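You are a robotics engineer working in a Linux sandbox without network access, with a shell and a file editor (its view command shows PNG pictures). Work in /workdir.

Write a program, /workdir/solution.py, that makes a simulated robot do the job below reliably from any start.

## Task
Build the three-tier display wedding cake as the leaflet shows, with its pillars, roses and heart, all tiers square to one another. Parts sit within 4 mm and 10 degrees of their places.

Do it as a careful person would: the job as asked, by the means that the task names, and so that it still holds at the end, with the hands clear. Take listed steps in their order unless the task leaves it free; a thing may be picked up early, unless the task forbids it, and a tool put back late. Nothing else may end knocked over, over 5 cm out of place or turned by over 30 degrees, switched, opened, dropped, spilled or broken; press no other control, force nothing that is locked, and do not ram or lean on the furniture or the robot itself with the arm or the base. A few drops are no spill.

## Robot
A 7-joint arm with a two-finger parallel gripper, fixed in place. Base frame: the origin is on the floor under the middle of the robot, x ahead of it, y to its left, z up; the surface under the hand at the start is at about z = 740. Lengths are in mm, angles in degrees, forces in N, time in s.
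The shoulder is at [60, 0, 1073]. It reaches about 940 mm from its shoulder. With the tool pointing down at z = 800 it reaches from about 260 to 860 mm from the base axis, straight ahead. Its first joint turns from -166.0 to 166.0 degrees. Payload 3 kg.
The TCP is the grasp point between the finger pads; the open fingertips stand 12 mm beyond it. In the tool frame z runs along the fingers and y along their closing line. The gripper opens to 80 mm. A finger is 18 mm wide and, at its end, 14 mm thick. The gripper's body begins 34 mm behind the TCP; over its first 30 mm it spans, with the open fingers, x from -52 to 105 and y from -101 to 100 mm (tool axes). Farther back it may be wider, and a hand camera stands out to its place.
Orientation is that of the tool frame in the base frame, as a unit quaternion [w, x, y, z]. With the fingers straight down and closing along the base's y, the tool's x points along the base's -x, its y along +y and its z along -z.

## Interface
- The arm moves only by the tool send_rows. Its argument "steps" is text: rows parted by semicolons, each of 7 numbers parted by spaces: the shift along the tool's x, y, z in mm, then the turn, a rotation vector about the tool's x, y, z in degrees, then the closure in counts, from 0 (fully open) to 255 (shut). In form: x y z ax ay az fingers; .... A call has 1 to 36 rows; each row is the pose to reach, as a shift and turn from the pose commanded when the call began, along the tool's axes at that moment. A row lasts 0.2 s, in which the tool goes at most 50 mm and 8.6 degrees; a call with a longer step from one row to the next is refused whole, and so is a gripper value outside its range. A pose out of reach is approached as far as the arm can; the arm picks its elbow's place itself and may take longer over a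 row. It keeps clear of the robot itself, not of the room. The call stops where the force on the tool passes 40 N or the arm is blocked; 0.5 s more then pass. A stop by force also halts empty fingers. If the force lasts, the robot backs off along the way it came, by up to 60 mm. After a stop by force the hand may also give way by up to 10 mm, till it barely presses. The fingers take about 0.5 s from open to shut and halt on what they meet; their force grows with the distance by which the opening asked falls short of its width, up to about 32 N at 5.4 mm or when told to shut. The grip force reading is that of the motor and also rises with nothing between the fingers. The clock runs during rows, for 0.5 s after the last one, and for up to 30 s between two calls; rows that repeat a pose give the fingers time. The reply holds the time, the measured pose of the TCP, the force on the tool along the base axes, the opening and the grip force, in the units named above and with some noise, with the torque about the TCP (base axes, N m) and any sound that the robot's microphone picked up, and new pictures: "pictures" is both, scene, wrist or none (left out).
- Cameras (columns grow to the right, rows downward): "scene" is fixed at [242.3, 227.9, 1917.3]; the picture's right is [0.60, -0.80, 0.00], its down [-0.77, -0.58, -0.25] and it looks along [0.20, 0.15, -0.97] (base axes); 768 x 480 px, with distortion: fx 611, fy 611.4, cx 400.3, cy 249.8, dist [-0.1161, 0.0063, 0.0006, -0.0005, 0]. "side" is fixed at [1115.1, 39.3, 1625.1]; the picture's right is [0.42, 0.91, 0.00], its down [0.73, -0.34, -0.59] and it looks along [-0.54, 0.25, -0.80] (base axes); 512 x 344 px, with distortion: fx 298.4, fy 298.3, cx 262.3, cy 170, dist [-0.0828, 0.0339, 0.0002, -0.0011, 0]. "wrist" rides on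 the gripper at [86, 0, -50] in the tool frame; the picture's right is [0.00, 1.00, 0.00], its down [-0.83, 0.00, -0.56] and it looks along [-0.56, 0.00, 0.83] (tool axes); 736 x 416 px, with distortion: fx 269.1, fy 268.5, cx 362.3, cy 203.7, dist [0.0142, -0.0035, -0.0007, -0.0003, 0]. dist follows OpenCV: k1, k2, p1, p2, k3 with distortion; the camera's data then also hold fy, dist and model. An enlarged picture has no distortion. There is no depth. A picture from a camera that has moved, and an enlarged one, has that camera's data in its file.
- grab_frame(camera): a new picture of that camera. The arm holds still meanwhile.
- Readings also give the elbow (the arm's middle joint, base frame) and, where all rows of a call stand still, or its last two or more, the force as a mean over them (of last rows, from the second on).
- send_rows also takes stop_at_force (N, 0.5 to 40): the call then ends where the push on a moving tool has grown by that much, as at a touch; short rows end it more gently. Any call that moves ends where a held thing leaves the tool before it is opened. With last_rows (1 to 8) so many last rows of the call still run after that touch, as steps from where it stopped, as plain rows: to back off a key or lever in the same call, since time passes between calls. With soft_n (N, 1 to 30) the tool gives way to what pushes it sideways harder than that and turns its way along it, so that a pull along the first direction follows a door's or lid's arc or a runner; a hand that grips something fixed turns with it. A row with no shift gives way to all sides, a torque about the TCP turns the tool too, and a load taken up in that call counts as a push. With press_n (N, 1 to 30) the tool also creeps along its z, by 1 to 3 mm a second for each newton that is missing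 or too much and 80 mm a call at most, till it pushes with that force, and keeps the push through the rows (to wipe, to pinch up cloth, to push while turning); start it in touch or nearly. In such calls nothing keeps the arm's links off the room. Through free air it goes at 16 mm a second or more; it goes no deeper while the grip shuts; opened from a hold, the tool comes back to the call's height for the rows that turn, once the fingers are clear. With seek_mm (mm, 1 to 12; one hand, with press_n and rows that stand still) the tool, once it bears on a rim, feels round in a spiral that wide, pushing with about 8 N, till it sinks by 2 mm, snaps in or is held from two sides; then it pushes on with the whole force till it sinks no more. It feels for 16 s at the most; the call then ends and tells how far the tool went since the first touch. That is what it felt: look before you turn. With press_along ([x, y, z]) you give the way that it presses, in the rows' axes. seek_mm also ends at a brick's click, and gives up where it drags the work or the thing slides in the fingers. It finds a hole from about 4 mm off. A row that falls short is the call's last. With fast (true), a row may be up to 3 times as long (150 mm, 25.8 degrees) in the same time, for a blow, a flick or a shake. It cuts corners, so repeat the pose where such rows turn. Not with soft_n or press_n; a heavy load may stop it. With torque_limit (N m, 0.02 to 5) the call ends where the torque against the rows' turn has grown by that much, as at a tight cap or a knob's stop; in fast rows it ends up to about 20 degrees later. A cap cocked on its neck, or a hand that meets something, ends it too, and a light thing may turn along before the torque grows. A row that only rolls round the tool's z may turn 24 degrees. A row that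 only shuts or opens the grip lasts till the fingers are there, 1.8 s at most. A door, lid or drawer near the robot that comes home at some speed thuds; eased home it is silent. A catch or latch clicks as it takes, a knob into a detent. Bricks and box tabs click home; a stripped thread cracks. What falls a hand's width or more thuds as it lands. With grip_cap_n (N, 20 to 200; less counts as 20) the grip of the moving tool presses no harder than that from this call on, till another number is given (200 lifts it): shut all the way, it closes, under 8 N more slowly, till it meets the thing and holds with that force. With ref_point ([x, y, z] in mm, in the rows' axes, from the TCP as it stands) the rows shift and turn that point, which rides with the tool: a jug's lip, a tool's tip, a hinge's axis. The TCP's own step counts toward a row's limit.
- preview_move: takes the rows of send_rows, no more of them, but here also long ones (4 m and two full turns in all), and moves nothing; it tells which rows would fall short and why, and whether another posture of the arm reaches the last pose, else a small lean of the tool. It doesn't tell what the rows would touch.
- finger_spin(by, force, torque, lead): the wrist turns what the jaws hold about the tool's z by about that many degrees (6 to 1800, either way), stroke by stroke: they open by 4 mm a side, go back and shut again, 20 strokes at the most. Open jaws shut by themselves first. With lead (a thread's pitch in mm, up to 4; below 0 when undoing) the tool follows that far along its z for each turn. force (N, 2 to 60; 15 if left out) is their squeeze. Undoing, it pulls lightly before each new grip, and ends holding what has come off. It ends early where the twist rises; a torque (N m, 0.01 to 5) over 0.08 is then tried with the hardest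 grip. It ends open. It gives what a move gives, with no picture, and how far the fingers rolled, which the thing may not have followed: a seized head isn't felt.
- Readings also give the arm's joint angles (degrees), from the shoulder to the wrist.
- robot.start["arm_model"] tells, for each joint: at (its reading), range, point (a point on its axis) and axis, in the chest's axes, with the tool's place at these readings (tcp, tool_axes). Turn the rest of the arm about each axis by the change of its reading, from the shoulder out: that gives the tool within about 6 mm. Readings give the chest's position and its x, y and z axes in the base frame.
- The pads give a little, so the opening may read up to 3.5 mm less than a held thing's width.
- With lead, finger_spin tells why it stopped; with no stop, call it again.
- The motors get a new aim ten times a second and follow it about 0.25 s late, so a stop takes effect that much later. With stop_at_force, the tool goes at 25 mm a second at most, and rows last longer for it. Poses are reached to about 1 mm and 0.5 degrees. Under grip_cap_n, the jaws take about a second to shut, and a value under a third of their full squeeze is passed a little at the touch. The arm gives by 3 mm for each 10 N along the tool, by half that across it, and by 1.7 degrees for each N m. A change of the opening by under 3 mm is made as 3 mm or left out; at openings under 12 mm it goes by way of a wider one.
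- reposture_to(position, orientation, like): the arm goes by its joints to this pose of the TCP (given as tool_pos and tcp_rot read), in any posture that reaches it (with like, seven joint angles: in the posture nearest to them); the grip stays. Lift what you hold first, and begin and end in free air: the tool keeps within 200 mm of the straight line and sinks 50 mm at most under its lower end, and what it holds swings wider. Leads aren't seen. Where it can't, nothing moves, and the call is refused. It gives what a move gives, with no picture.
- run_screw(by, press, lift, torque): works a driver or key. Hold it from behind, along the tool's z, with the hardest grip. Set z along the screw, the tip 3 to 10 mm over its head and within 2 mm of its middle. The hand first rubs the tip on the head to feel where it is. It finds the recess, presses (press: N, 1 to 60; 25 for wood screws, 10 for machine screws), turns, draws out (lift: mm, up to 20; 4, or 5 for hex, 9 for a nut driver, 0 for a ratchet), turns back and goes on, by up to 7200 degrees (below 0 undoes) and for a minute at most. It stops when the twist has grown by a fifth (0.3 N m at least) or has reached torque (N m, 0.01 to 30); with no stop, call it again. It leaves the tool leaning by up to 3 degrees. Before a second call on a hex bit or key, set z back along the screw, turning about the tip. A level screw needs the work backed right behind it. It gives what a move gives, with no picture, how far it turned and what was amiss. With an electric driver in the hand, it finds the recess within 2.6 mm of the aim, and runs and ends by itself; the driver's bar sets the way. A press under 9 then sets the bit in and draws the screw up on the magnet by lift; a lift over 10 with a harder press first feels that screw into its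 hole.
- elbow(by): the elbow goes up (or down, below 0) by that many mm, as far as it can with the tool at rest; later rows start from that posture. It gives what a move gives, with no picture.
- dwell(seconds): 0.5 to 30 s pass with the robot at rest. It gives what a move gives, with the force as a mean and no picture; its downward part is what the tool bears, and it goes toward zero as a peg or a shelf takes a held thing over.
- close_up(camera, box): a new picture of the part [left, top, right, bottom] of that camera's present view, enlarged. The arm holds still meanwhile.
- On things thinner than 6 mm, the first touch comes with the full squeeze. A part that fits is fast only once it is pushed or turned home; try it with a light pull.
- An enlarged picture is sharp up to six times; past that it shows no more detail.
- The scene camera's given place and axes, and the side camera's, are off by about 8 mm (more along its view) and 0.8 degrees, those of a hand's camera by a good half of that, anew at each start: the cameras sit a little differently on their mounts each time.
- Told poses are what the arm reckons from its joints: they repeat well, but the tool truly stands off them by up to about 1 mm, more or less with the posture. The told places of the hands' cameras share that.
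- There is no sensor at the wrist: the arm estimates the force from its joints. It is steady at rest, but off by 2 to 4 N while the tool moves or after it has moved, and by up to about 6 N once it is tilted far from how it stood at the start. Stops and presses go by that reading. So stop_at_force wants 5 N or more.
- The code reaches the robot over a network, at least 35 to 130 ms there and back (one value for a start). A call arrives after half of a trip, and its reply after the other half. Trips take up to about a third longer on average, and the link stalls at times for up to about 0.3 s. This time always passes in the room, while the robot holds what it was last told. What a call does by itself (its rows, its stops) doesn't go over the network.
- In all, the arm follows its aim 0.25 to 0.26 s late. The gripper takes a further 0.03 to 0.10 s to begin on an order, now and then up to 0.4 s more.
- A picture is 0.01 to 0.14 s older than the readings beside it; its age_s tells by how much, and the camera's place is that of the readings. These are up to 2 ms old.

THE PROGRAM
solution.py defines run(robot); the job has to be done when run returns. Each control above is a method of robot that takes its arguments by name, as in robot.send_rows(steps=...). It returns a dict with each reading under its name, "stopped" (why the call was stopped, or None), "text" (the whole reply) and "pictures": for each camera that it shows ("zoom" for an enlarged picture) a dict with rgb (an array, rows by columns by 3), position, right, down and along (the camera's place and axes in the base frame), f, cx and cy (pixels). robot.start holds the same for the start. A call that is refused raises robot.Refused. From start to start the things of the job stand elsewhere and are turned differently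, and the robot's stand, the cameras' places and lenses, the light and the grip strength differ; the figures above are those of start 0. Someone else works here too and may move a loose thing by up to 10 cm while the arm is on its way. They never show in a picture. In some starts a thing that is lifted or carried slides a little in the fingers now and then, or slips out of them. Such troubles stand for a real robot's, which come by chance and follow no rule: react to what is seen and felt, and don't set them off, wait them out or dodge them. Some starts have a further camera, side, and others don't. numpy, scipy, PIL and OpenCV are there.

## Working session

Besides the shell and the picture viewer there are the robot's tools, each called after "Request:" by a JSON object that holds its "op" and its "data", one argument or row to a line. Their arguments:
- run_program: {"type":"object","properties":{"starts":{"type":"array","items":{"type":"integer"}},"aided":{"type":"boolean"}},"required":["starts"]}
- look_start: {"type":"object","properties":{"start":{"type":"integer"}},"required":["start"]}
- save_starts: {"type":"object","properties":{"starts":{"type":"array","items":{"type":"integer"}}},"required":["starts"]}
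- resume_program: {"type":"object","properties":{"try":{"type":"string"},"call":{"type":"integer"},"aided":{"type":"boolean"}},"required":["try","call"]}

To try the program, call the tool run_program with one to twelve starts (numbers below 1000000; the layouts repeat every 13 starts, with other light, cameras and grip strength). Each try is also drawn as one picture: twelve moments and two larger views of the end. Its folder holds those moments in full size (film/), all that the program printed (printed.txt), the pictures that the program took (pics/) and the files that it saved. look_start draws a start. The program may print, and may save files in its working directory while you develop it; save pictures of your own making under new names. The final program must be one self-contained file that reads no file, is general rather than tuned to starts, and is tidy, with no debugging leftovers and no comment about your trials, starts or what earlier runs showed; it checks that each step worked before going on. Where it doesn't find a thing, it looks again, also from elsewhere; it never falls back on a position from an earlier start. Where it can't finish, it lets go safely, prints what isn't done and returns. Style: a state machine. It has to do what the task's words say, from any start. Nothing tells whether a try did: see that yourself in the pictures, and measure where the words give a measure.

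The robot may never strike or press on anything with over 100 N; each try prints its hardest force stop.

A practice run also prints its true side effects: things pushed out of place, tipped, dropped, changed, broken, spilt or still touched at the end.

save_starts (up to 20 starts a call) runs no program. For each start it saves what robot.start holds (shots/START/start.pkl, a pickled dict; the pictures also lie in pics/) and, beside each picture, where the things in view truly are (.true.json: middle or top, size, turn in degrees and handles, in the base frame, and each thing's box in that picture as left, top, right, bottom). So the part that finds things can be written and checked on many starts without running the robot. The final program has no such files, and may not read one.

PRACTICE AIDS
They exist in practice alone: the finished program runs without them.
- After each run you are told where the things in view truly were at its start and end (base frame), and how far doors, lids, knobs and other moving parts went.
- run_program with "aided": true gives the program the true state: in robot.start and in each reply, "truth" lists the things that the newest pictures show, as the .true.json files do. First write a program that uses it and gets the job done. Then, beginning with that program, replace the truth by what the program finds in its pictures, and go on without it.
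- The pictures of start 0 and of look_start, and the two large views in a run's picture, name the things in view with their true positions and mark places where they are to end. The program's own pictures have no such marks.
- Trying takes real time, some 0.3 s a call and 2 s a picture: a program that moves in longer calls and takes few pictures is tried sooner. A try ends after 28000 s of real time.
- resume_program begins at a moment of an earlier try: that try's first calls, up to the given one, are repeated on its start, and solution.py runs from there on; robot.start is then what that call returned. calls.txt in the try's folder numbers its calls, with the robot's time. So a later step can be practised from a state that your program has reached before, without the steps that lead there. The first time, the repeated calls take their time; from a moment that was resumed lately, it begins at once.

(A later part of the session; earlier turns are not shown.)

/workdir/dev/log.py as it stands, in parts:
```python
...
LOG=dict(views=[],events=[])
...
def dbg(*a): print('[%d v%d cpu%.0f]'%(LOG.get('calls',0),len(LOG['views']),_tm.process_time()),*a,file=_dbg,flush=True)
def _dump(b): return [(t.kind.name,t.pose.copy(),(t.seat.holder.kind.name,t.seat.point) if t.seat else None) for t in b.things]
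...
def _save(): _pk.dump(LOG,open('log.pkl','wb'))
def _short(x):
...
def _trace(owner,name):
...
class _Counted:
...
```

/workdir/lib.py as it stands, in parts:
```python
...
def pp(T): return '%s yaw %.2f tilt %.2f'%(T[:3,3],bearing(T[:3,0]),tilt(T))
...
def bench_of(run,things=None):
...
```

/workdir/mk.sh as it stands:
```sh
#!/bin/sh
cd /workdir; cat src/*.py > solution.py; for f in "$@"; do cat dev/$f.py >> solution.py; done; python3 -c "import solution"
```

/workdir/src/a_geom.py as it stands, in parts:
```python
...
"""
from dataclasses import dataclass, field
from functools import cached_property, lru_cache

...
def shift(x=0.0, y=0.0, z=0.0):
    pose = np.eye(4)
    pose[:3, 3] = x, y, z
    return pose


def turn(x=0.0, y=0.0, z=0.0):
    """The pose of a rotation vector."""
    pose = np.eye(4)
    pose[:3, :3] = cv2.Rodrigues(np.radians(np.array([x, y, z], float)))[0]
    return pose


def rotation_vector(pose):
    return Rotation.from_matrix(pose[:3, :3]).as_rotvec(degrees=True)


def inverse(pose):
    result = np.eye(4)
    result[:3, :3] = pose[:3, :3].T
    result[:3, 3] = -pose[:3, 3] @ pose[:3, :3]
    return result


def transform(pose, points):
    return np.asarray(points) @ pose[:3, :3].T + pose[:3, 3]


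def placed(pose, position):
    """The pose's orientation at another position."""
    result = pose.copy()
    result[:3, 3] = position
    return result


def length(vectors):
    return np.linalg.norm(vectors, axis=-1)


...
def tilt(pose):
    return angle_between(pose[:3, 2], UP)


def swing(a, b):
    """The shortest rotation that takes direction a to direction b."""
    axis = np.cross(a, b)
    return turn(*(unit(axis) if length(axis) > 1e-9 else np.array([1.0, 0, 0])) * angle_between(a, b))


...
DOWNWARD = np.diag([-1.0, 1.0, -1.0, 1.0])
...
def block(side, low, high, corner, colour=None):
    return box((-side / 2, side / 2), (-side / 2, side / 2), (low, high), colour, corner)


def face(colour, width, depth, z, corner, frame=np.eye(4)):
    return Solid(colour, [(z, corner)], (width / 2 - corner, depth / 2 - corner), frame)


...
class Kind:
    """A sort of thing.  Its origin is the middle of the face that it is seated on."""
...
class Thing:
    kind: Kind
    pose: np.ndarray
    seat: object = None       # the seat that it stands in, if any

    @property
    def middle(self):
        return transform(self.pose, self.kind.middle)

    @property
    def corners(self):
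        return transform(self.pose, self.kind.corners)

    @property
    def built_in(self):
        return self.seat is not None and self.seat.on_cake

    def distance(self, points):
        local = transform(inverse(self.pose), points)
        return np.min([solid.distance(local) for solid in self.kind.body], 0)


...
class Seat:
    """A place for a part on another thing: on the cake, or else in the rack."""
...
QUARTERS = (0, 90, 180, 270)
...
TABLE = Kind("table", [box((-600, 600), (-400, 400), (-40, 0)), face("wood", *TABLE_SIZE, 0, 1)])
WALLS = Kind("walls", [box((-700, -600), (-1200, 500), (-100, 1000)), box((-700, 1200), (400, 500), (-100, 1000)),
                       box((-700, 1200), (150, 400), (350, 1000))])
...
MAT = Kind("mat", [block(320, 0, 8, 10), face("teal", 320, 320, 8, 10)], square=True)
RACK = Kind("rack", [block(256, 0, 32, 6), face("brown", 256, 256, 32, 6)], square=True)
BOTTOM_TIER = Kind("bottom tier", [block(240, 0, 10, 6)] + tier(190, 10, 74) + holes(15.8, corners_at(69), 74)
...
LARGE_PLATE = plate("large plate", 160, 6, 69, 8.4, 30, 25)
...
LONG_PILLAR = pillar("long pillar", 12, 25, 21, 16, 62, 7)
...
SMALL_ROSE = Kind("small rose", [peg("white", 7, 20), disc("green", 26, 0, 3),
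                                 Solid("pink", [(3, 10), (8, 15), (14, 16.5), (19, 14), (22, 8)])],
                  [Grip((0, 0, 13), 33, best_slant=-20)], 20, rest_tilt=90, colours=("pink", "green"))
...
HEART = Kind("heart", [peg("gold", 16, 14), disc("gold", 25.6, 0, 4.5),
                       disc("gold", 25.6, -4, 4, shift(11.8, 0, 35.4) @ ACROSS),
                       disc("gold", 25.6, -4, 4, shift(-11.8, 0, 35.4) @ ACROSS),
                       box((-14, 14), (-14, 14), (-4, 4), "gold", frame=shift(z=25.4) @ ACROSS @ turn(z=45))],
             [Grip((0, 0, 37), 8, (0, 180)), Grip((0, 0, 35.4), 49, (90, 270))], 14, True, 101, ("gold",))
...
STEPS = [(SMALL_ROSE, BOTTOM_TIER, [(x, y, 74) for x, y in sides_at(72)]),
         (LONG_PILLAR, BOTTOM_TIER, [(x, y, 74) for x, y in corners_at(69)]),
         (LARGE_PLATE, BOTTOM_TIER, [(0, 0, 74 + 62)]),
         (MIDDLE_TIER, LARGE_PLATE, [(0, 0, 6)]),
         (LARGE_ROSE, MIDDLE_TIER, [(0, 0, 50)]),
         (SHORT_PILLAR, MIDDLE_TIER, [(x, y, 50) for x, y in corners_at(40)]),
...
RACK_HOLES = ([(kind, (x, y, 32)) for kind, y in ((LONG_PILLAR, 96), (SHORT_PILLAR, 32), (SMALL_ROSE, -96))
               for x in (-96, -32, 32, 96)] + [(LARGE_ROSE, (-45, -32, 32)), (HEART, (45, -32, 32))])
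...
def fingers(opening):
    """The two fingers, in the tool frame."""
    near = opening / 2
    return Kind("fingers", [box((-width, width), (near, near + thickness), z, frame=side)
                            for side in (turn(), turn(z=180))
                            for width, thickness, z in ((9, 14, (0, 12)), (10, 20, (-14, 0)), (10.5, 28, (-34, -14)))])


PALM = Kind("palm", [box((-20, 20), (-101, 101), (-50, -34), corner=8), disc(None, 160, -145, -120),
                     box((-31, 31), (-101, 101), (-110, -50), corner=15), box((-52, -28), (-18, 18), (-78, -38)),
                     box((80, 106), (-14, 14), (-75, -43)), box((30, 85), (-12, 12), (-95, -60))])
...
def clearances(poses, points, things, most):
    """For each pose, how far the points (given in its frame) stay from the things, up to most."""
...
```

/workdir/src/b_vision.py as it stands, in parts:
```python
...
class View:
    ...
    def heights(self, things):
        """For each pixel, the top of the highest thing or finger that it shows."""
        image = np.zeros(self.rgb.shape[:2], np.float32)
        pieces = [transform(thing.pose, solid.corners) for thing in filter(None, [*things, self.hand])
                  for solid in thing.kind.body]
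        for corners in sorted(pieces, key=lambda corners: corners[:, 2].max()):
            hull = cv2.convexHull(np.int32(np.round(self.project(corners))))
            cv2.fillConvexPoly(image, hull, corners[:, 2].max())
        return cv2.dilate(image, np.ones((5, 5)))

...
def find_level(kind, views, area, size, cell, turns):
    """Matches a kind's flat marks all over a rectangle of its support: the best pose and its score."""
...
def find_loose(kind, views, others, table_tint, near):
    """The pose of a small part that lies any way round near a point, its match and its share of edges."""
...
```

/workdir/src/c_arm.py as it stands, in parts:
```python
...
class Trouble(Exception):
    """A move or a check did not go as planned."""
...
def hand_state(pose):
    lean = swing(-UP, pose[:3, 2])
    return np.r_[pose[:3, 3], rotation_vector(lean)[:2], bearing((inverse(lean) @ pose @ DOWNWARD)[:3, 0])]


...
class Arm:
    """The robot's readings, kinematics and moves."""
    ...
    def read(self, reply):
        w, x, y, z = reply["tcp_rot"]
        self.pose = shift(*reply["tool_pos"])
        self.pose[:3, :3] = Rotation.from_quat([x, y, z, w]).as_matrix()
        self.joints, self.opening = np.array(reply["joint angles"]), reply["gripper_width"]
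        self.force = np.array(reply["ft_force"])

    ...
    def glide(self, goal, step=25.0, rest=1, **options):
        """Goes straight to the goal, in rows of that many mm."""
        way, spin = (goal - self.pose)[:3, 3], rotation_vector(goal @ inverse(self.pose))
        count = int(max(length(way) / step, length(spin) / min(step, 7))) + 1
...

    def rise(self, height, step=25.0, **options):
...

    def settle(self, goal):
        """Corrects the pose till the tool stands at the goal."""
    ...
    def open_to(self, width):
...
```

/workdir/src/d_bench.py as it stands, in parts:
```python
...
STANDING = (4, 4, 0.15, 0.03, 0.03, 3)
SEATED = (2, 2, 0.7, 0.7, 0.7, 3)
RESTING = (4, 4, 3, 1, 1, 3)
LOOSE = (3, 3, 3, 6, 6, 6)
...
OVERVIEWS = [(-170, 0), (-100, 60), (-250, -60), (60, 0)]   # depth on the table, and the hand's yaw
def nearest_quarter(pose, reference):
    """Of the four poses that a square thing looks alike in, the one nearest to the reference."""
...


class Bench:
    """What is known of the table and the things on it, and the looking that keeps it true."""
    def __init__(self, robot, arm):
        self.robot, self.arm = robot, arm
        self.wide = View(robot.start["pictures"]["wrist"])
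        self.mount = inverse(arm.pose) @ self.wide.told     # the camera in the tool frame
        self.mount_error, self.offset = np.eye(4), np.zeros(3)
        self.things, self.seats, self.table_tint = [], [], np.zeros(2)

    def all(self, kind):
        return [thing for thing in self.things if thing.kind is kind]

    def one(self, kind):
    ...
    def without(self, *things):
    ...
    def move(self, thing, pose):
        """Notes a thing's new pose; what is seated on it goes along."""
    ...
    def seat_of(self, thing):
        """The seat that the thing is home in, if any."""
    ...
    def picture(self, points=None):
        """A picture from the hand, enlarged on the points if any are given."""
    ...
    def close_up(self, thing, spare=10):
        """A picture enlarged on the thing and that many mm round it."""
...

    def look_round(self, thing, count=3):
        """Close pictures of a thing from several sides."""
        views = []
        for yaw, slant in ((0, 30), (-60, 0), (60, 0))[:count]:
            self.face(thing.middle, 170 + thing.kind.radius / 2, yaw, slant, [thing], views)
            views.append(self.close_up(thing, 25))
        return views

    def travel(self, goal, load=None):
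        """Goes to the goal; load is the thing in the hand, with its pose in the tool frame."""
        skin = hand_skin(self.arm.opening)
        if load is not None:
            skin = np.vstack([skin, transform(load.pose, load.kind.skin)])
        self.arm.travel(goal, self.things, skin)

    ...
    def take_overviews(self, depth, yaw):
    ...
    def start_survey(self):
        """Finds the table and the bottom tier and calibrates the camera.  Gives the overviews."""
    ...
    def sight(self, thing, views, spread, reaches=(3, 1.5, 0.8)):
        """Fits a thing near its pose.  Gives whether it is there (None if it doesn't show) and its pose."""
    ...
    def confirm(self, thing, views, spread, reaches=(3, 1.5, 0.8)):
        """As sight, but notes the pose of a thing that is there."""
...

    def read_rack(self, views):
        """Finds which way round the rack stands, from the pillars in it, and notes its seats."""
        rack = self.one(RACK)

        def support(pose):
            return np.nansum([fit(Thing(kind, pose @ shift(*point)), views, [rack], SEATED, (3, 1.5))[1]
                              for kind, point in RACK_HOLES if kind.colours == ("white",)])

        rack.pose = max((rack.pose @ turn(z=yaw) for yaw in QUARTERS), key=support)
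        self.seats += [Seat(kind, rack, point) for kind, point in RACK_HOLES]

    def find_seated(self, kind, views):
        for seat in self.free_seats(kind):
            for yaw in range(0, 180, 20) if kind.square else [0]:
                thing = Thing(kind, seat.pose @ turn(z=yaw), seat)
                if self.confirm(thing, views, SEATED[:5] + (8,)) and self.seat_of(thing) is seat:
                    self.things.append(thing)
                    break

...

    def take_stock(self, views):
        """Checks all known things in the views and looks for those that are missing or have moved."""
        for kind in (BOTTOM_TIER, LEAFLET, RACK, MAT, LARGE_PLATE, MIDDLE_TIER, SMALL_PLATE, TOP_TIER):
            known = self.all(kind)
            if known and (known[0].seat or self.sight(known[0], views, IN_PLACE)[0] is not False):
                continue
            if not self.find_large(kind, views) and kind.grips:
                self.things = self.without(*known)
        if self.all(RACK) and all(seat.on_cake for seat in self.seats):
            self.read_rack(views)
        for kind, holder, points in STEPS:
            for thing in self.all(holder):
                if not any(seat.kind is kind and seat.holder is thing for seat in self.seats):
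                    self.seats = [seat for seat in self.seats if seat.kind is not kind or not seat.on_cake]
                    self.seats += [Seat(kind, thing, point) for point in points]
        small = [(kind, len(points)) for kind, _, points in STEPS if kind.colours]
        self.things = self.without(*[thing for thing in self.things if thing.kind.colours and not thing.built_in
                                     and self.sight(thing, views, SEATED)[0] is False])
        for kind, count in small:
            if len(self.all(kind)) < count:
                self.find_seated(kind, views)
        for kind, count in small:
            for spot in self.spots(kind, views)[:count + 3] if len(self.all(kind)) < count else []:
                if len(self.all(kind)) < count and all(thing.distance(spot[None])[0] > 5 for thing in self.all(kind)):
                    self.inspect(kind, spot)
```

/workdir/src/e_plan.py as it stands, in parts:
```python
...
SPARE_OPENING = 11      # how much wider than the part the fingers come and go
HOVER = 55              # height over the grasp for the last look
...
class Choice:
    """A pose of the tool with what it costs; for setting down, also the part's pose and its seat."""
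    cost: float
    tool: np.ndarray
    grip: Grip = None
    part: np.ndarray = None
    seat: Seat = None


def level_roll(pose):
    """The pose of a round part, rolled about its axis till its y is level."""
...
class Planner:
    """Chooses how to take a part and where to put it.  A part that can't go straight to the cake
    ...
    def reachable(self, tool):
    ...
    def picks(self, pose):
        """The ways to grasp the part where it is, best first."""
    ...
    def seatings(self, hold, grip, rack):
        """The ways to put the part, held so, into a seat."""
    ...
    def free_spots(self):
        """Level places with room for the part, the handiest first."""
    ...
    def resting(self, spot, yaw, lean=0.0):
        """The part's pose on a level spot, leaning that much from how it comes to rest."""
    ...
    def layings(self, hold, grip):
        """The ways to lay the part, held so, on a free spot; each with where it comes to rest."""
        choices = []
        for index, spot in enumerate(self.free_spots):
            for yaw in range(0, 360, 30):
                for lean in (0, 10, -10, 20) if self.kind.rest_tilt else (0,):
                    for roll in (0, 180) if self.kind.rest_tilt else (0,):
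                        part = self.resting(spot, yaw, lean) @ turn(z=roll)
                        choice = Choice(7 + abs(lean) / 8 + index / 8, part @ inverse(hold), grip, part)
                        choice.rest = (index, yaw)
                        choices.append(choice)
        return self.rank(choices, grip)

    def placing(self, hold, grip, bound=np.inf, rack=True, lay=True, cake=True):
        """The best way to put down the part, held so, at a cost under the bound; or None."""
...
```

```bash
cd /workdir && cat > ed.py <<'EOF'
def sub(f,a,b,n=1):
    f='/workdir/src/'+f if '/' not in f else f
    s=open(f).read(); assert s.count(a)>=1,(f,a); open(f,'w').write(s.replace(a,b) if n==0 else s.replace(a,b,n))
def between(f,a,b,new):
    f='/workdir/src/'+f if '/' not in f else f
    s=open(f).read(); i=s.index(a); j=s.index(b,i+1) if b else len(s); open(f,'w').write(s[:i]+new+s[j:])
EOF
python3 - <<'EOF'
from ed import *
sub('b_vision.py','''                  for solid in thing.kind.body]
        for corners in sorted''','''                  if thing.kind not in (TABLE, WALLS) for solid in thing.kind.body]
        for corners in sorted''')
sub('a_geom.py','RACK = Kind("rack", [block(256, 0, 32, 6), face','RACK = Kind("rack", [block(256, 0, 32, 6, "brown"), face')
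sub('d_bench.py','''                pose = find_level(cake.kind, [view], cake.pose, (300, 300), 1.5, np.arange(-6, 7, 1.5))[0] \\
                    if rough else cake.pose
''','''                pose = max((find_level(cake.kind, [view], cake.pose @ shift(z=height), (300, 300), 1.5, np.arange(-6, 7, 2))
                            for height in range(-18, 19, 6)), key=lambda found: found[1])[0] if rough else cake.pose
''')
between('d_bench.py','    def look_round(','    def travel(','''    def look_round(self, thing, count=3):
        """Close pictures of a thing from several sides."""
        views = []
        for yaw, slant in ((0, 30), (-60, 0), (60, 0))[:count]:
            self.face(thing.middle, 160 + 0.7 * thing.kind.radius, yaw, slant, [thing], views)
            views.append(self.close_up(thing, 25))
        return views

''')
between('d_bench.py','    def read_rack(','    def find_seated(','''    def read_rack(self):
        """Measures the rack and finds which way round it stands, from what is in it.  Gives the views."""
        rack = self.one(RACK)
        views = self.look_round(rack)
        self.confirm(rack, views, STANDING, (12, 6, 3, 1.5))

        def support(pose):
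            return np.nansum([fit(Thing(kind, pose @ shift(*point)), views, [rack], SEATED, (3, 1.5))[1]
                              for kind, point in RACK_HOLES if kind.colours == ("white",)])

        if all(seat.on_cake for seat in self.seats):
            rack.pose = max((rack.pose @ turn(z=yaw) for yaw in QUARTERS), key=support)
            self.seats += [Seat(kind, rack, point) for kind, point in RACK_HOLES]
        return views

''')
sub('d_bench.py','''        if self.all(RACK) and all(seat.on_cake for seat in self.seats):
            self.read_rack(views)
''','''        views = views + self.read_rack() if self.all(RACK) else views
''')
EOF
cat > src/f_job.py <<'EOF'


# ------------------------------------------------------------------- the state machine

TOUCH = 7               # the push that counts as a touch
MOST_TROUBLES = 60
NUDGES = [(0, 0), (0, 0), (2.5, 0), (-2.5, 0), (0, 2.5), (0, -2.5)]     # tried in turn where a part won't go in


class State(Enum):
    SURVEY = auto()       # find everything on the table
    CHOOSE = auto()       # pick the next part of the leaflet's current step
    LOCATE = auto()       # measure that part and plan its grasp
    APPROACH = auto()     # hover over it and look once more
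    GRASP = auto()
    LIFT = auto()         # lift it and measure how it is held
    CARRY = auto()
    SET_DOWN = auto()
    RELEASE = auto()
    VERIFY = auto()       # see where the part has come to rest
    REVIEW = auto()       # check a finished step before the next covers it
    RECOVER = auto()
    GIVE_UP = auto()
    FINISH = auto()
    DONE = auto()


class Builder:
    """Each state is a method of the same name that gives the next state."""

    def __init__(self, robot):
        self.robot, self.arm = robot, Arm(robot)
        self.bench = Bench(robot, self.arm)
        self.part = self.pick = self.placing = None
        self.hold = None            # the part's pose in the tool frame, while it is held
        self.aside = False          # whether the held part is to be put down off the cake
        self.reviewed = 0           # how many of the leaflet's steps are done and checked
        self.surveys = self.troubles = self.troubles_in_hand = 0
        self.failures = Counter()

    def run(self):
        state = State.SURVEY
        while state is not State.DONE:
            try:
                state = getattr(self, state.name.lower())()
            except (Trouble, self.robot.Refused) as trouble:
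                print(f"{state.name.lower()}: {trouble}")
                self.troubles += 1
                if state is State.GIVE_UP:
                    break
                state = State.RECOVER if self.troubles < MOST_TROUBLES else State.GIVE_UP
        undone = [kind.name for kind, _, _ in STEPS[self.reviewed:]]
        print("Not done: " + ", ".join(undone) if undone else "The cake is built.")

    # ---- the held part

    @property
    def held(self):
        return Thing(self.part.kind, self.arm.pose @ self.hold)

    def check_grip(self):
        if not -6 < self.arm.opening - self.pick.grip.width < 3:
            raise Trouble(f"the {self.part.kind.name} is not in the fingers")

    def measure_hold(self, view):
        """Fits the held part in a view.  It may have slid, or swung about the closing line."""
        self.check_grip()
        best = -1, None
        for slide, swung in [(0, 0)] + [(slide, swung) for slide in (0, 6, 12) for swung in (0, -12, 12, -25, 25)]:
            guess = shift(z=-slide) @ self.arm.pose @ turn(y=swung) @ self.hold
            pose, share = fit(Thing(self.part.kind, guess), [view], [], (1.5, 0.5, 2.5, 1.5, 4, 1.5),
                              (5, 3, 1.5, 0.8), self.arm.pose)
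            best = max(best, (np.nan_to_num(share), pose), key=lambda result: result[0])
            if best[0] > 0.6:
                break
        if best[0] > 0.35:
            self.hold = inverse(self.arm.pose) @ best[1]

    def aim(self):
        """The tool's pose that brings the part, as it is held now, to its place."""
        seat, part = self.placing.seat, self.placing.tool @ self.hold
        if seat is None:
            return shift(z=self.placing.floor - transform(part, self.part.kind.corners)[:, 2].min()) @ self.placing.tool
        if self.part.kind.square:
            return nearest_quarter(seat.pose, part) @ inverse(self.hold)
        return placed(swing(part[:3, 2], seat.pose[:3, 2]) @ part, seat.pose[:3, 3]) @ inverse(self.hold)

    def height_left(self):
        return (self.aim() - self.arm.pose)[2, 3]

    # ---- states

    def survey(self):
        bench, turn_ = self.bench, self.surveys
        self.surveys += 1
        if bench.calibrated:
            views = [view for k in (turn_, turn_ + 1) for view in bench.take_overviews(*OVERVIEWS[k % len(OVERVIEWS)])]
        else:
            views = bench.start_survey()
        bench.take_stock(views, [kind for kind, _, _ in STEPS[self.reviewed:]])
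        return State.CHOOSE

    def choose(self):
        kind, _, points = STEPS[self.reviewed]
        parts = [thing for thing in self.bench.all(kind) if not thing.built_in]
        if len(self.bench.all(kind)) - len(parts) >= len(points):
            return State.REVIEW
        if not parts:
            raise Trouble(f"no {kind.name} was found")
        self.part = min(parts, key=lambda thing: (self.failures[thing], thing.seat is not None, tilt(thing.pose) < 20))
        return State.LOCATE

    def locate(self):
        bench, part = self.bench, self.part
        if not part.seat or self.failures[part]:
            if not bench.locate(part):
                raise Trouble(f"the {part.kind.name} is no longer where it was")
        self.failures[part] += 1
        plan = Planner(bench, part).plan(part.pose)
        if plan is None:
            raise Trouble(f"no way to take the {part.kind.name}")
        self.pick = plan[1]
        return State.APPROACH

    def approach(self):
        bench, part, before = self.bench, self.part, self.part.pose
        self.arm.open_to(self.pick.grip.width + SPARE_OPENING)
        bench.travel(shift(z=HOVER) @ self.pick.tool)
        there = bench.confirm(part, [bench.close_up(part)], SEATED if part.seat else (1.5, 1.5, 0.5, 1, 1, 1.5))
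        correction = part.pose @ inverse(before)
        if there is False or length(transform(correction, part.middle) - part.middle) > 4:
            raise Trouble(f"the {part.kind.name} has moved")
        self.pick.tool = correction @ self.pick.tool if part.kind.square else \
            shift(*transform(correction, self.pick.tool[:3, 3]) - self.pick.tool[:3, 3]) @ self.pick.tool
        self.pick.part = correction @ self.pick.part
        return State.GRASP

    def grasp(self):
        arm, grip = self.arm, self.pick.grip
        if not (arm.glide(shift(z=HOVER - 15) @ self.pick.tool, 8)
                and arm.glide(self.pick.tool, 4.5, stop_at_force=TOUCH + 2)):
            raise Trouble("the fingers met something")
        arm.settle(self.pick.tool)
        arm.open_to(0)
        self.check_grip()
        hold = inverse(arm.pose) @ self.pick.part
        self.hold = shift(y=-transform(hold, grip.point)[1]) @ hold
        self.bench.things.remove(self.part)
        self.aside, self.troubles_in_hand = False, 0
        return State.LIFT

    def lift(self):
        if not self.arm.rise(self.part.kind.depth + 20, 5, stop_at_force=25):
            raise Trouble(f"the {self.part.kind.name} did not come up")
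        self.part.seat = None
        self.measure_hold(self.bench.close_up(self.held))
        return State.CARRY

    def carry(self):
        bench, kind = self.bench, self.part.kind
        self.placing = Planner(bench, self.part).placing(self.hold, self.pick.grip, cake=not self.aside)
        if self.placing is None:
            raise Trouble(f"no place to put the {kind.name}")
        bench.travel(shift(z=(kind.depth if self.placing.seat else 0) + 15) @ self.aim(), Thing(kind, self.hold))
        self.check_grip()
        return State.SET_DOWN

    def set_down(self):
        arm, bench, kind, seat = self.arm, self.bench, self.part.kind, self.placing.seat
        depth = kind.depth if seat else 0
        for nudge in NUDGES:
            views = [bench.close_up(self.held, 18), bench.picture()]
            self.measure_hold(views[0])
            if seat:
                bench.check_holder(seat, views, self.held)
            goal = shift(*(turn(z=hand_state(arm.pose)[5])[:2, :2] @ nudge)) @ self.aim()
            if length(rotation_vector(inverse(goal) @ self.placing.tool)) > 6:
                return State.CARRY
            if not arm.glide(shift(z=depth + 4) @ goal, 4, stop_at_force=TOUCH + 3):
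                raise Trouble(f"the {kind.name} met something")
            arm.settle(shift(z=depth + 4) @ goal)
            touched = not arm.glide(shift(z=-5) @ goal, 2, stop_at_force=TOUCH)
            self.check_grip()
            if touched and 2.5 < -self.height_left() < depth - 5:
                arm.glide(shift(z=self.height_left() - 3) @ arm.pose, 1.5, stop_at_force=2 * TOUCH)
            if touched and (-self.height_left() < 3 or not seat):
                return State.RELEASE
            arm.rise(depth + 12 + self.height_left(), 5)
            if not touched:
                raise Trouble(f"nothing bore the {kind.name}")
        raise Trouble(f"the {kind.name} did not go in")

    def release(self):
        part, seat = self.part, self.placing.seat
        part.pose, part.seat = self.aim() @ self.hold, seat
        self.arm.open_to(self.pick.grip.width + SPARE_OPENING)
        self.hold = None
        self.bench.things.append(part)
        if not self.arm.rise(HOVER, 5, stop_at_force=2 * TOUCH):
            raise Trouble("the fingers caught on something")
        return State.VERIFY

    def verify(self):
        bench, part, seat = self.bench, self.part, self.placing.seat
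        if not (seat and bench.confirm(part, [bench.close_up(part)], SEATED) and bench.seat_of(part) is seat):
            if not bench.locate(part):
                raise Trouble(f"the {part.kind.name} is not where it was put")
        if part.built_in:
            self.failures[part] = 0
        return State.CHOOSE

    def review(self):
        bench, (kind, holder, _) = self.bench, STEPS[self.reviewed]
        parts, holder = bench.all(kind), bench.one(holder)
        views = bench.look_round(parts[0] if len(parts) == 1 else holder)
        bench.confirm(holder, views, SEATED if holder.seat else STANDING)
        for part in parts:
            if bench.confirm(part, views, SEATED) is False or bench.seat_of(part) is None:
                if not bench.locate(part):
                    raise Trouble(f"a {kind.name} is missing from the cake")
        if all(part.built_in for part in parts):
            self.reviewed += 1
        return State.CHOOSE if self.reviewed < len(STEPS) else State.FINISH

    def recover(self):
        arm = self.arm
        if self.hold is not None and arm.opening > self.pick.grip.width - 6:
            self.troubles_in_hand += 1
            if self.troubles_in_hand > 5:
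                return State.GIVE_UP
            self.aside = True
            arm.rise(20, 5, stop_at_force=25)
            return State.CARRY
        self.hold = None
        if arm.closure == 255:
            arm.open_to(arm.opening + SPARE_OPENING)
        arm.rise(HOVER, 5, stop_at_force=25)
        return State.SURVEY

    def give_up(self):
        if self.hold is not None:
            self.arm.rise(-400, 5, stop_at_force=TOUCH)
            self.arm.open_to(self.pick.grip.width + SPARE_OPENING)
        self.arm.rise(HOVER + 40, 5, stop_at_force=25)
        return State.DONE

    def finish(self):
        return State.DONE


def run(robot):
    Builder(robot).run()
EOF
python3 - <<'EOF'
from ed import *
sub('a_geom.py','from dataclasses import dataclass, field\n','from collections import Counter\nfrom dataclasses import dataclass, field\nfrom enum import Enum, auto\n')
sub('d_bench.py','self.things, self.seats, self.table_tint = [], [], np.zeros(2)','self.things, self.seats, self.table_tint = [], [], None')
sub('d_bench.py','''    def all(self, kind):''','''    @property
    def calibrated(self):
        return self.table_tint is not None

    def all(self, kind):''')
sub('d_bench.py','''    def take_stock(self, views):
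        """Checks all known things in the views and looks for those that are missing or have moved."""''','''    def locate(self, thing):
        """Measures a thing from several sides.  If it isn't about where it was, it is forgotten."""
        views = self.look_round(thing)
        if not thing.kind.colours:
            there = self.confirm(thing, views, RESTING, (6, 3, 1.5, 0.8))
        else:
            there, pose = self.sight(thing, views, LOOSE)
            if not there or fit(Thing(thing.kind, pose), views, self.without(thing), LOOSE, (0.8,))[1] < 0.75:
                found, score, share = find_loose(thing.kind, views, self.without(thing), self.table_tint, thing.middle)
                if score > 0.35 and share > 0.6:
                    there, pose = True, found
            thing.pose = pose
        if there:
            thing.seat = self.seat_of(thing)
        else:
            self.things.remove(thing)
        return bool(there)

    def check_holder(self, seat, views, held):
        """Measures what a held part is about to go into, as far as the part leaves it in sight."""
        holder = seat.holder
        pose, share = fit(holder, views, [*self.without(holder), held], (2, 2, 0.3, 0.1, 0.1, 0.7))
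        if share > 0.42:
            self.move(holder, pose)
        elif share < 0.2 and held.kind.colours:
            raise Trouble(f"the {holder.kind.name} has moved")

    def take_stock(self, views, wanted):
        """Checks all known things in the views, and looks for those of the wanted kinds that are missing."""''')
sub('d_bench.py','for kind, _, points in STEPS if kind.colours]','for kind, _, points in STEPS if kind.colours and kind in wanted]')
sub('e_plan.py','''    seat: Seat = None
''','''    seat: Seat = None
    rest: tuple = None      # off a seat: the free spot, and the yaw that the part comes to rest with
    floor: float = None     # and that spot's height
''')
sub('e_plan.py','''                        choice = Choice(7 + abs(lean) / 8 + index / 8, part @ inverse(hold), grip, part)
                        choice.rest = (index, yaw)
                        choices.append(choice)
''','''                        choices.append(Choice(7 + abs(lean) / 8 + index / 8, part @ inverse(hold), grip, part,
                                              rest=(index, yaw), floor=spot[2]))
''')
EOF
cat > dev/tr.py <<'EOF'
for n in ('find_large','inspect','spots','locate','confirm'): _trace(Bench,n)
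for n in ('find_loose',): _trace(globals(),n)
_fit=fit
def fit(thing,views,others,spread,reaches=(3,1.5,.8),frame=None):
    r=_fit(thing,views,others,spread,reaches,frame)
    if LOG.get('tag') not in ('survey',) and len(views)<=3:
        d=inverse(frame if frame is not None else shift(*thing.middle)); m=d@r[0]@inverse(thing.pose)@inverse(d)
        dbg('   fit',thing.kind.name,_short(views),'hand' if frame is not None else '','share %.2f'%r[1],'d',m[:3,3],rotation_vector(m))
    return r
def _state(name):
    f=getattr(Builder,name)
    def g(self):
        LOG['tag']=name; dbg('==',name,_short(self.part) if name in('locate',) else '')
        try: r=f(self)
        except Exception as e: dbg('   TROUBLE',repr(e)); raise
        finally: LOG['things']=_dump(self.bench)
        if name=='survey': [dbg('     ',_short(t),_short(t.seat)) for t in self.bench.things[2:]]; _save()
        if name=='locate': dbg('   pick',hand_state(self.pick.tool),'cost %.1f'%self.pick.cost,'grip',self.pick.grip.point)
        if name=='grasp': dbg('   opening',self.arm.opening,'hold',self.hold[:3,3],self.hold[:3,2])
        if name=='carry': dbg('   placing',hand_state(self.placing.tool),'cost %.1f'%self.placing.cost,_short(self.placing.seat))
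        if name=='set_down': dbg('   left %.1f'%self.height_left(),(self.aim()-self.arm.pose)[:3,3],self.arm.force,self.arm.opening)
        if name=='verify' and self.part.seat: m=inverse(self.part.seat.pose)@self.part.pose; dbg('   seated',m[:3,3],tilt(m))
        return r
    setattr(Builder,name,g)
for s in State:
    if s is not State.DONE: _state(s.name.lower())
MOST_TROUBLES=int(8)
def run(robot):
    LOG['start']={k:v for k,v in robot.start.items() if k!='pictures'}
    try: Builder(_Counted(robot)).run()
    finally: _save()
EOF
./mk.sh log tr; rm -f debug.txt
cat > t.py <<'EOF'
from lib import *
for s in (0,2,4,5,6,7,9,12):
    b=bench_of(f'011_start{s}')
    for t in b.things:
        if t.kind in (SMALL_ROSE,HEART) and not t.seat or t.kind in (LARGE_PLATE,) or s==0 and t.kind in (LONG_PILLAR,SMALL_ROSE):
            if t.kind is HEART: continue
            t0=time.time(); p=Planner(b,t).plan(t.pose)
            print(s,t.kind.name,pp(t.pose),'%.1fs'%(time.time()-t0),p and ('%.1f'%p[0],hand_state(p[1].tool).round(),hand_state(p[2].tool).round(),p[2].seat and p[2].seat.holder.kind.name),flush=True)
EOF
timeout 550 python3 t.py
```

```text
0 large plate [830.7  172.04 746.3 ] yaw -35.07 tilt 0.42 0.9s ('0.2', array([831., 172., 767.,   0.,  -0.,  40.]), array([492., 399., 897.,  -0.,   0.,  30.]), 'bottom tier')
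0 small rose [212.72 487.26 772.43] yaw -44.22 tilt 0.53 4.1s ('1.5', array([213., 487., 788.,  -0.,  -1.,  -6.]), array([441., 450., 830.,  -0.,   0.,  45.]), 'bottom tier')
0 long pillar [251.16 713.31 772.9 ] yaw -44.15 tilt 0.66 3.8s ('0.1', array([251., 714., 832.,  -1.,   0.,  65.]), array([492., 497., 874.,  -0.,   0.,  45.]), 'bottom tier')
0 long pillar [297.61 669.39 773.17] yaw -39.28 tilt 0.60 5.1s ('0.1', array([298., 670., 833.,  -1.,  -0.,  60.]), array([492., 497., 874.,  -0.,   0.,  45.]), 'bottom tier')
0 long pillar [343.98 625.44 772.92] yaw -42.73 tilt 0.58 5.2s ('0.0', array([344., 626., 832.,  -1.,   0.,  69.]), array([492., 497., 874.,  -0.,   0.,  45.]), 'bottom tier')
0 long pillar [390.41 581.29 772.94] yaw -45.52 tilt 0.77 4.4s ('0.1', array([391., 582., 832.,  -1.,   0.,  65.]), array([492., 497., 874.,  -0.,   0.,  45.]), 'bottom tier')
0 small rose [345.28 457.43 756.01] yaw -97.84 tilt 88.44 113.9s None
0 small rose [349.03 345.8  754.25] yaw 124.88 tilt 75.99 0.1s None
0 small rose [ 52.4  635.57 762.35] yaw 151.56 tilt 178.24 168.6s None
2 large plate [868.03 177.9  749.14] yaw -19.39 tilt 0.25 4.6s ('1.4', array([868., 178., 770.,   6., -14.,  26.]), array([559., 413., 898.,   2., -15.,   8.]), 'bottom tier')
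2 small rose [100.47 663.25 757.81] yaw -74.22 tilt 89.29 200.3s None
4 large plate [895.8  196.65 748.69] yaw -60.03 tilt 0.35 5.8s ('1.8', array([896., 197., 770.,   6., -22.,  15.]), array([563., 482., 898.,  11., -19.,  30.]), 'bottom tier')
```

```bash
cd /workdir && cat > t.py <<'EOF'
from lib import *
b=bench_of('011_start0')
for t in b.all(SMALL_ROSE)[1:]:
    P=Planner(b,t); print(pp(t.pose),level_roll(t.pose)[:3,1])
    t0=time.time(); K=P.picks(t.pose); print(len(K),time.time()-t0)
    for k in K[:40:4]:
        hold=inverse(k.tool)@k.part; t0=time.time(); r=P.reachable(k.tool); t1=time.time(); S=P.seatings(hold,k.grip,True); t2=time.time()
        print('%.1f'%k.cost,hand_state(k.tool).round(),'slant %.0f'%np.degrees(np.arctan2(-hold[0,2],-hold[2,2])),r,len(S),'%.2f %.2f'%(t1-t0,t2-t1))
print(len(PALM.skin),len(fingers(44).skin))
EOF
timeout 550 python3 t.py
```

```text
[345.28 457.43 756.01] yaw -97.84 tilt 88.44 [-0.68 -0.73  0.  ]
4 0.6507458686828613
2.7 [355. 449. 765. -11. -12. 137.] slant -105 True 0 0.01 0.01
[349.03 345.8  754.25] yaw 124.88 tilt 75.99 [ 0.83  0.56 -0.  ]
0 0.06462240219116211
[ 52.4  635.57 762.35] yaw 151.56 tilt 178.24 [-0.64 -0.77 -0.  ]
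236 0.8887155055999756
1.7 [ 53. 635. 758.  -1.  -1.  80.] slant 180 True 0 0.01 0.01
1.8 [ 53. 635. 758.  -1.  -1.  65.] slant 180 True 0 0.00 0.01
1.9 [ 53. 635. 758.   6.   1. 110.] slant -172 True 0 0.00 0.01
1.9 [ 53. 635. 758.  -9.  -2.  95.] slant 172 True 0 0.01 0.01
1.9 [ 53. 635. 758.  -1.  -1.  35.] slant 180 True 0 0.00 0.01
2.0 [ 53. 635. 758.  -1.  -1.  20.] slant 180 True 0 0.00 0.01
2.0 [ 53. 635. 758.   2.   5. 155.] slant -172 True 0 0.00 0.01
2.0 [ 53. 635. 758.  -1.  -1. -10.] slant 180 True 0 0.00 0.01
2.1 [ 53. 635. 758.  -4.   6.  20.] slant 172 True 0 0.00 0.01
2.1 [ 53. 635. 758.  -1.  -1. -40.] slant 180 False 0 0.00 0.01
3108 390
```

```bash
cd /workdir && cat > t.py <<'EOF'
from lib import *
b=bench_of('011_start0')
t=b.all(SMALL_ROSE)[3]; P=Planner(b,t)
print([s.round() for s in P.free_spots])
pose=P.resting(P.free_spots[0],30); print(pp(pose))
K=P.picks(pose); print(len(K)); seen=set()
for k in K:
    hold=inverse(k.tool)@k.part; sl=round(np.degrees(np.arctan2(-hold[0,2],-hold[2,2])))
    if (sl) in seen or abs(sl)>70: continue
    seen.add(sl); S=P.seatings(hold,k.grip,True)
    print('%.1f'%k.cost,hand_state(k.tool).round(),'slant',sl,hold[:3,3],P.reachable(k.tool),len(S),sum(P.reachable(s.tool) for s in S[:20]))
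t=b.all(SMALL_ROSE)[2]; P=Planner(b,t); pose=level_roll(t.pose); g=t.kind.grips[0]
for roll in (0,180):
  for slant in range(-135,136,15):
    tool=shift(z=6)@pose@shift(*g.point)@turn(z=roll)@DOWNWARD@turn(y=slant)
    if tool[2,2]<-.6: print(roll,slant,hand_state(tool).round(),[(o.kind.name,round(c,1)) for o in P.others for c in clearances([tool],fingers(44).skin,[o],4) if c<4],[(o.kind.name,round(c,1)) for o in P.others for c in clearances([tool],PALM.skin,[o],4) if c<4])
EOF
timeout 550 python3 t.py
```

```text
[array([475., 396., 814.], dtype=float32), array([496., 361., 814.], dtype=float32), array([433., 396., 814.], dtype=float32), array([454., 361., 814.], dtype=float32), array([489., 326., 814.], dtype=float32), array([510., 403., 814.], dtype=float32), array([595., 135., 797.], dtype=float32), array([482., 432., 814.], dtype=float32)]
[474.07 395.71 830.63] yaw 30.00 tilt 90.00
164
1.0 [485. 402. 834. -11.  19.  30.] slant 68 [10.86  0.    7.75] True 0 0
1.1 [485. 402. 834. -15.  26.  30.] slant 60 [9.76 0.   9.1 ] True 0 0
1.3 [485. 402. 834. -19.  32.  30.] slant 53 [ 8.49  0.   10.29] True 0 0
1.6 [ 485.  402.  834.  -11.   19. -150.] slant -68 [-10.86   0.     7.75] True 0 0
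1.8 [485. 402. 834. -23.  39.  30.] slant 45 [ 7.07  0.   11.31] True 0 0
2.1 [ 485.  402.  834.  -15.   26. -150.] slant -60 [-9.76  0.    9.1 ] True 0 0
3.1 [485. 402. 840. -26.  45.  30.] slant 38 [ 0.77  0.   15.79] True 0 0
5.1 [ 485.  402.  842.  -19.   32. -150.] slant -53 [-3.62  0.   16.64] True 0 0
0 30 [342. 356. 763. -38. -26. -56.] [('bottom tier', np.float64(-10.9))] [('table', np.float64(-19.7)), ('bottom tier', np.float64(-19.3)), ('rack', np.float64(-15.3)), ('heart', np.float64(2.9))]
0 45 [342. 356. 763. -26. -17. -56.] [('bottom tier', np.float64(-10.6))] [('bottom tier', np.float64(-21.6)), ('rack', np.float64(-15.6))]
0 60 [342. 356. 763. -13.  -9. -56.] [('bottom tier', np.float64(-10.5))] [('bottom tier', np.float64(-19.9)), ('rack', np.float64(3.7))]
0 75 [342. 356. 763.  -1.  -1. -56.] [('bottom tier', np.float64(-9.6))] [('bottom tier', np.float64(-17.1))]
0 90 [342. 356. 763.  12.   8. -56.] [('bottom tier', np.float64(-8.8))] [('bottom tier', np.float64(-22.6))]
0 105 [342. 356. 763.  24.  16. -56.] [('bottom tier', np.float64(-7.9))] [('bottom tier', np.float64(-30.7))]
0 120 [342. 356. 763.  37.  24. -56.] [('bottom tier', np.float64(-7.0))] [('bottom tier', np.float64(-31.9))]
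180 -120 [342. 356. 763.  37.  24. 124.] [('bottom tier', np.float64(-7.0))] [('table', np.float64(-19.5)), ('bottom tier', np.float64(-31.9))]
180 -105 [342. 356. 763.  24.  16. 124.] [('bottom tier', np.float64(-7.9))] [('bottom tier', np.float64(-30.7))]
180 -90 [342. 356. 763.  12.   8. 124.] [('bottom tier', np.float64(-8.8))] [('bottom tier', np.float64(-22.6))]
180 -75 [342. 356. 763.  -1.  -1. 124.] [('bottom tier', np.float64(-9.6))] [('bottom tier', np.float64(-17.1))]
180 -60 [342. 356. 763. -13.  -9. 124.] [('bottom tier', np.float64(-10.5))] [('bottom tier', np.float64(-19.9))]
180 -45 [342. 356. 763. -26. -17. 124.] [('bottom tier', np.float64(-10.6))] [('bottom tier', np.float64(-21.6))]
180 -30 [342. 356. 763. -38. -26. 124.] [('bottom tier', np.float64(-10.9))] [('bottom tier', np.float64(-19.3)), ('rack', np.float64(3.7)), ('heart', np.float64(2.9))]
```

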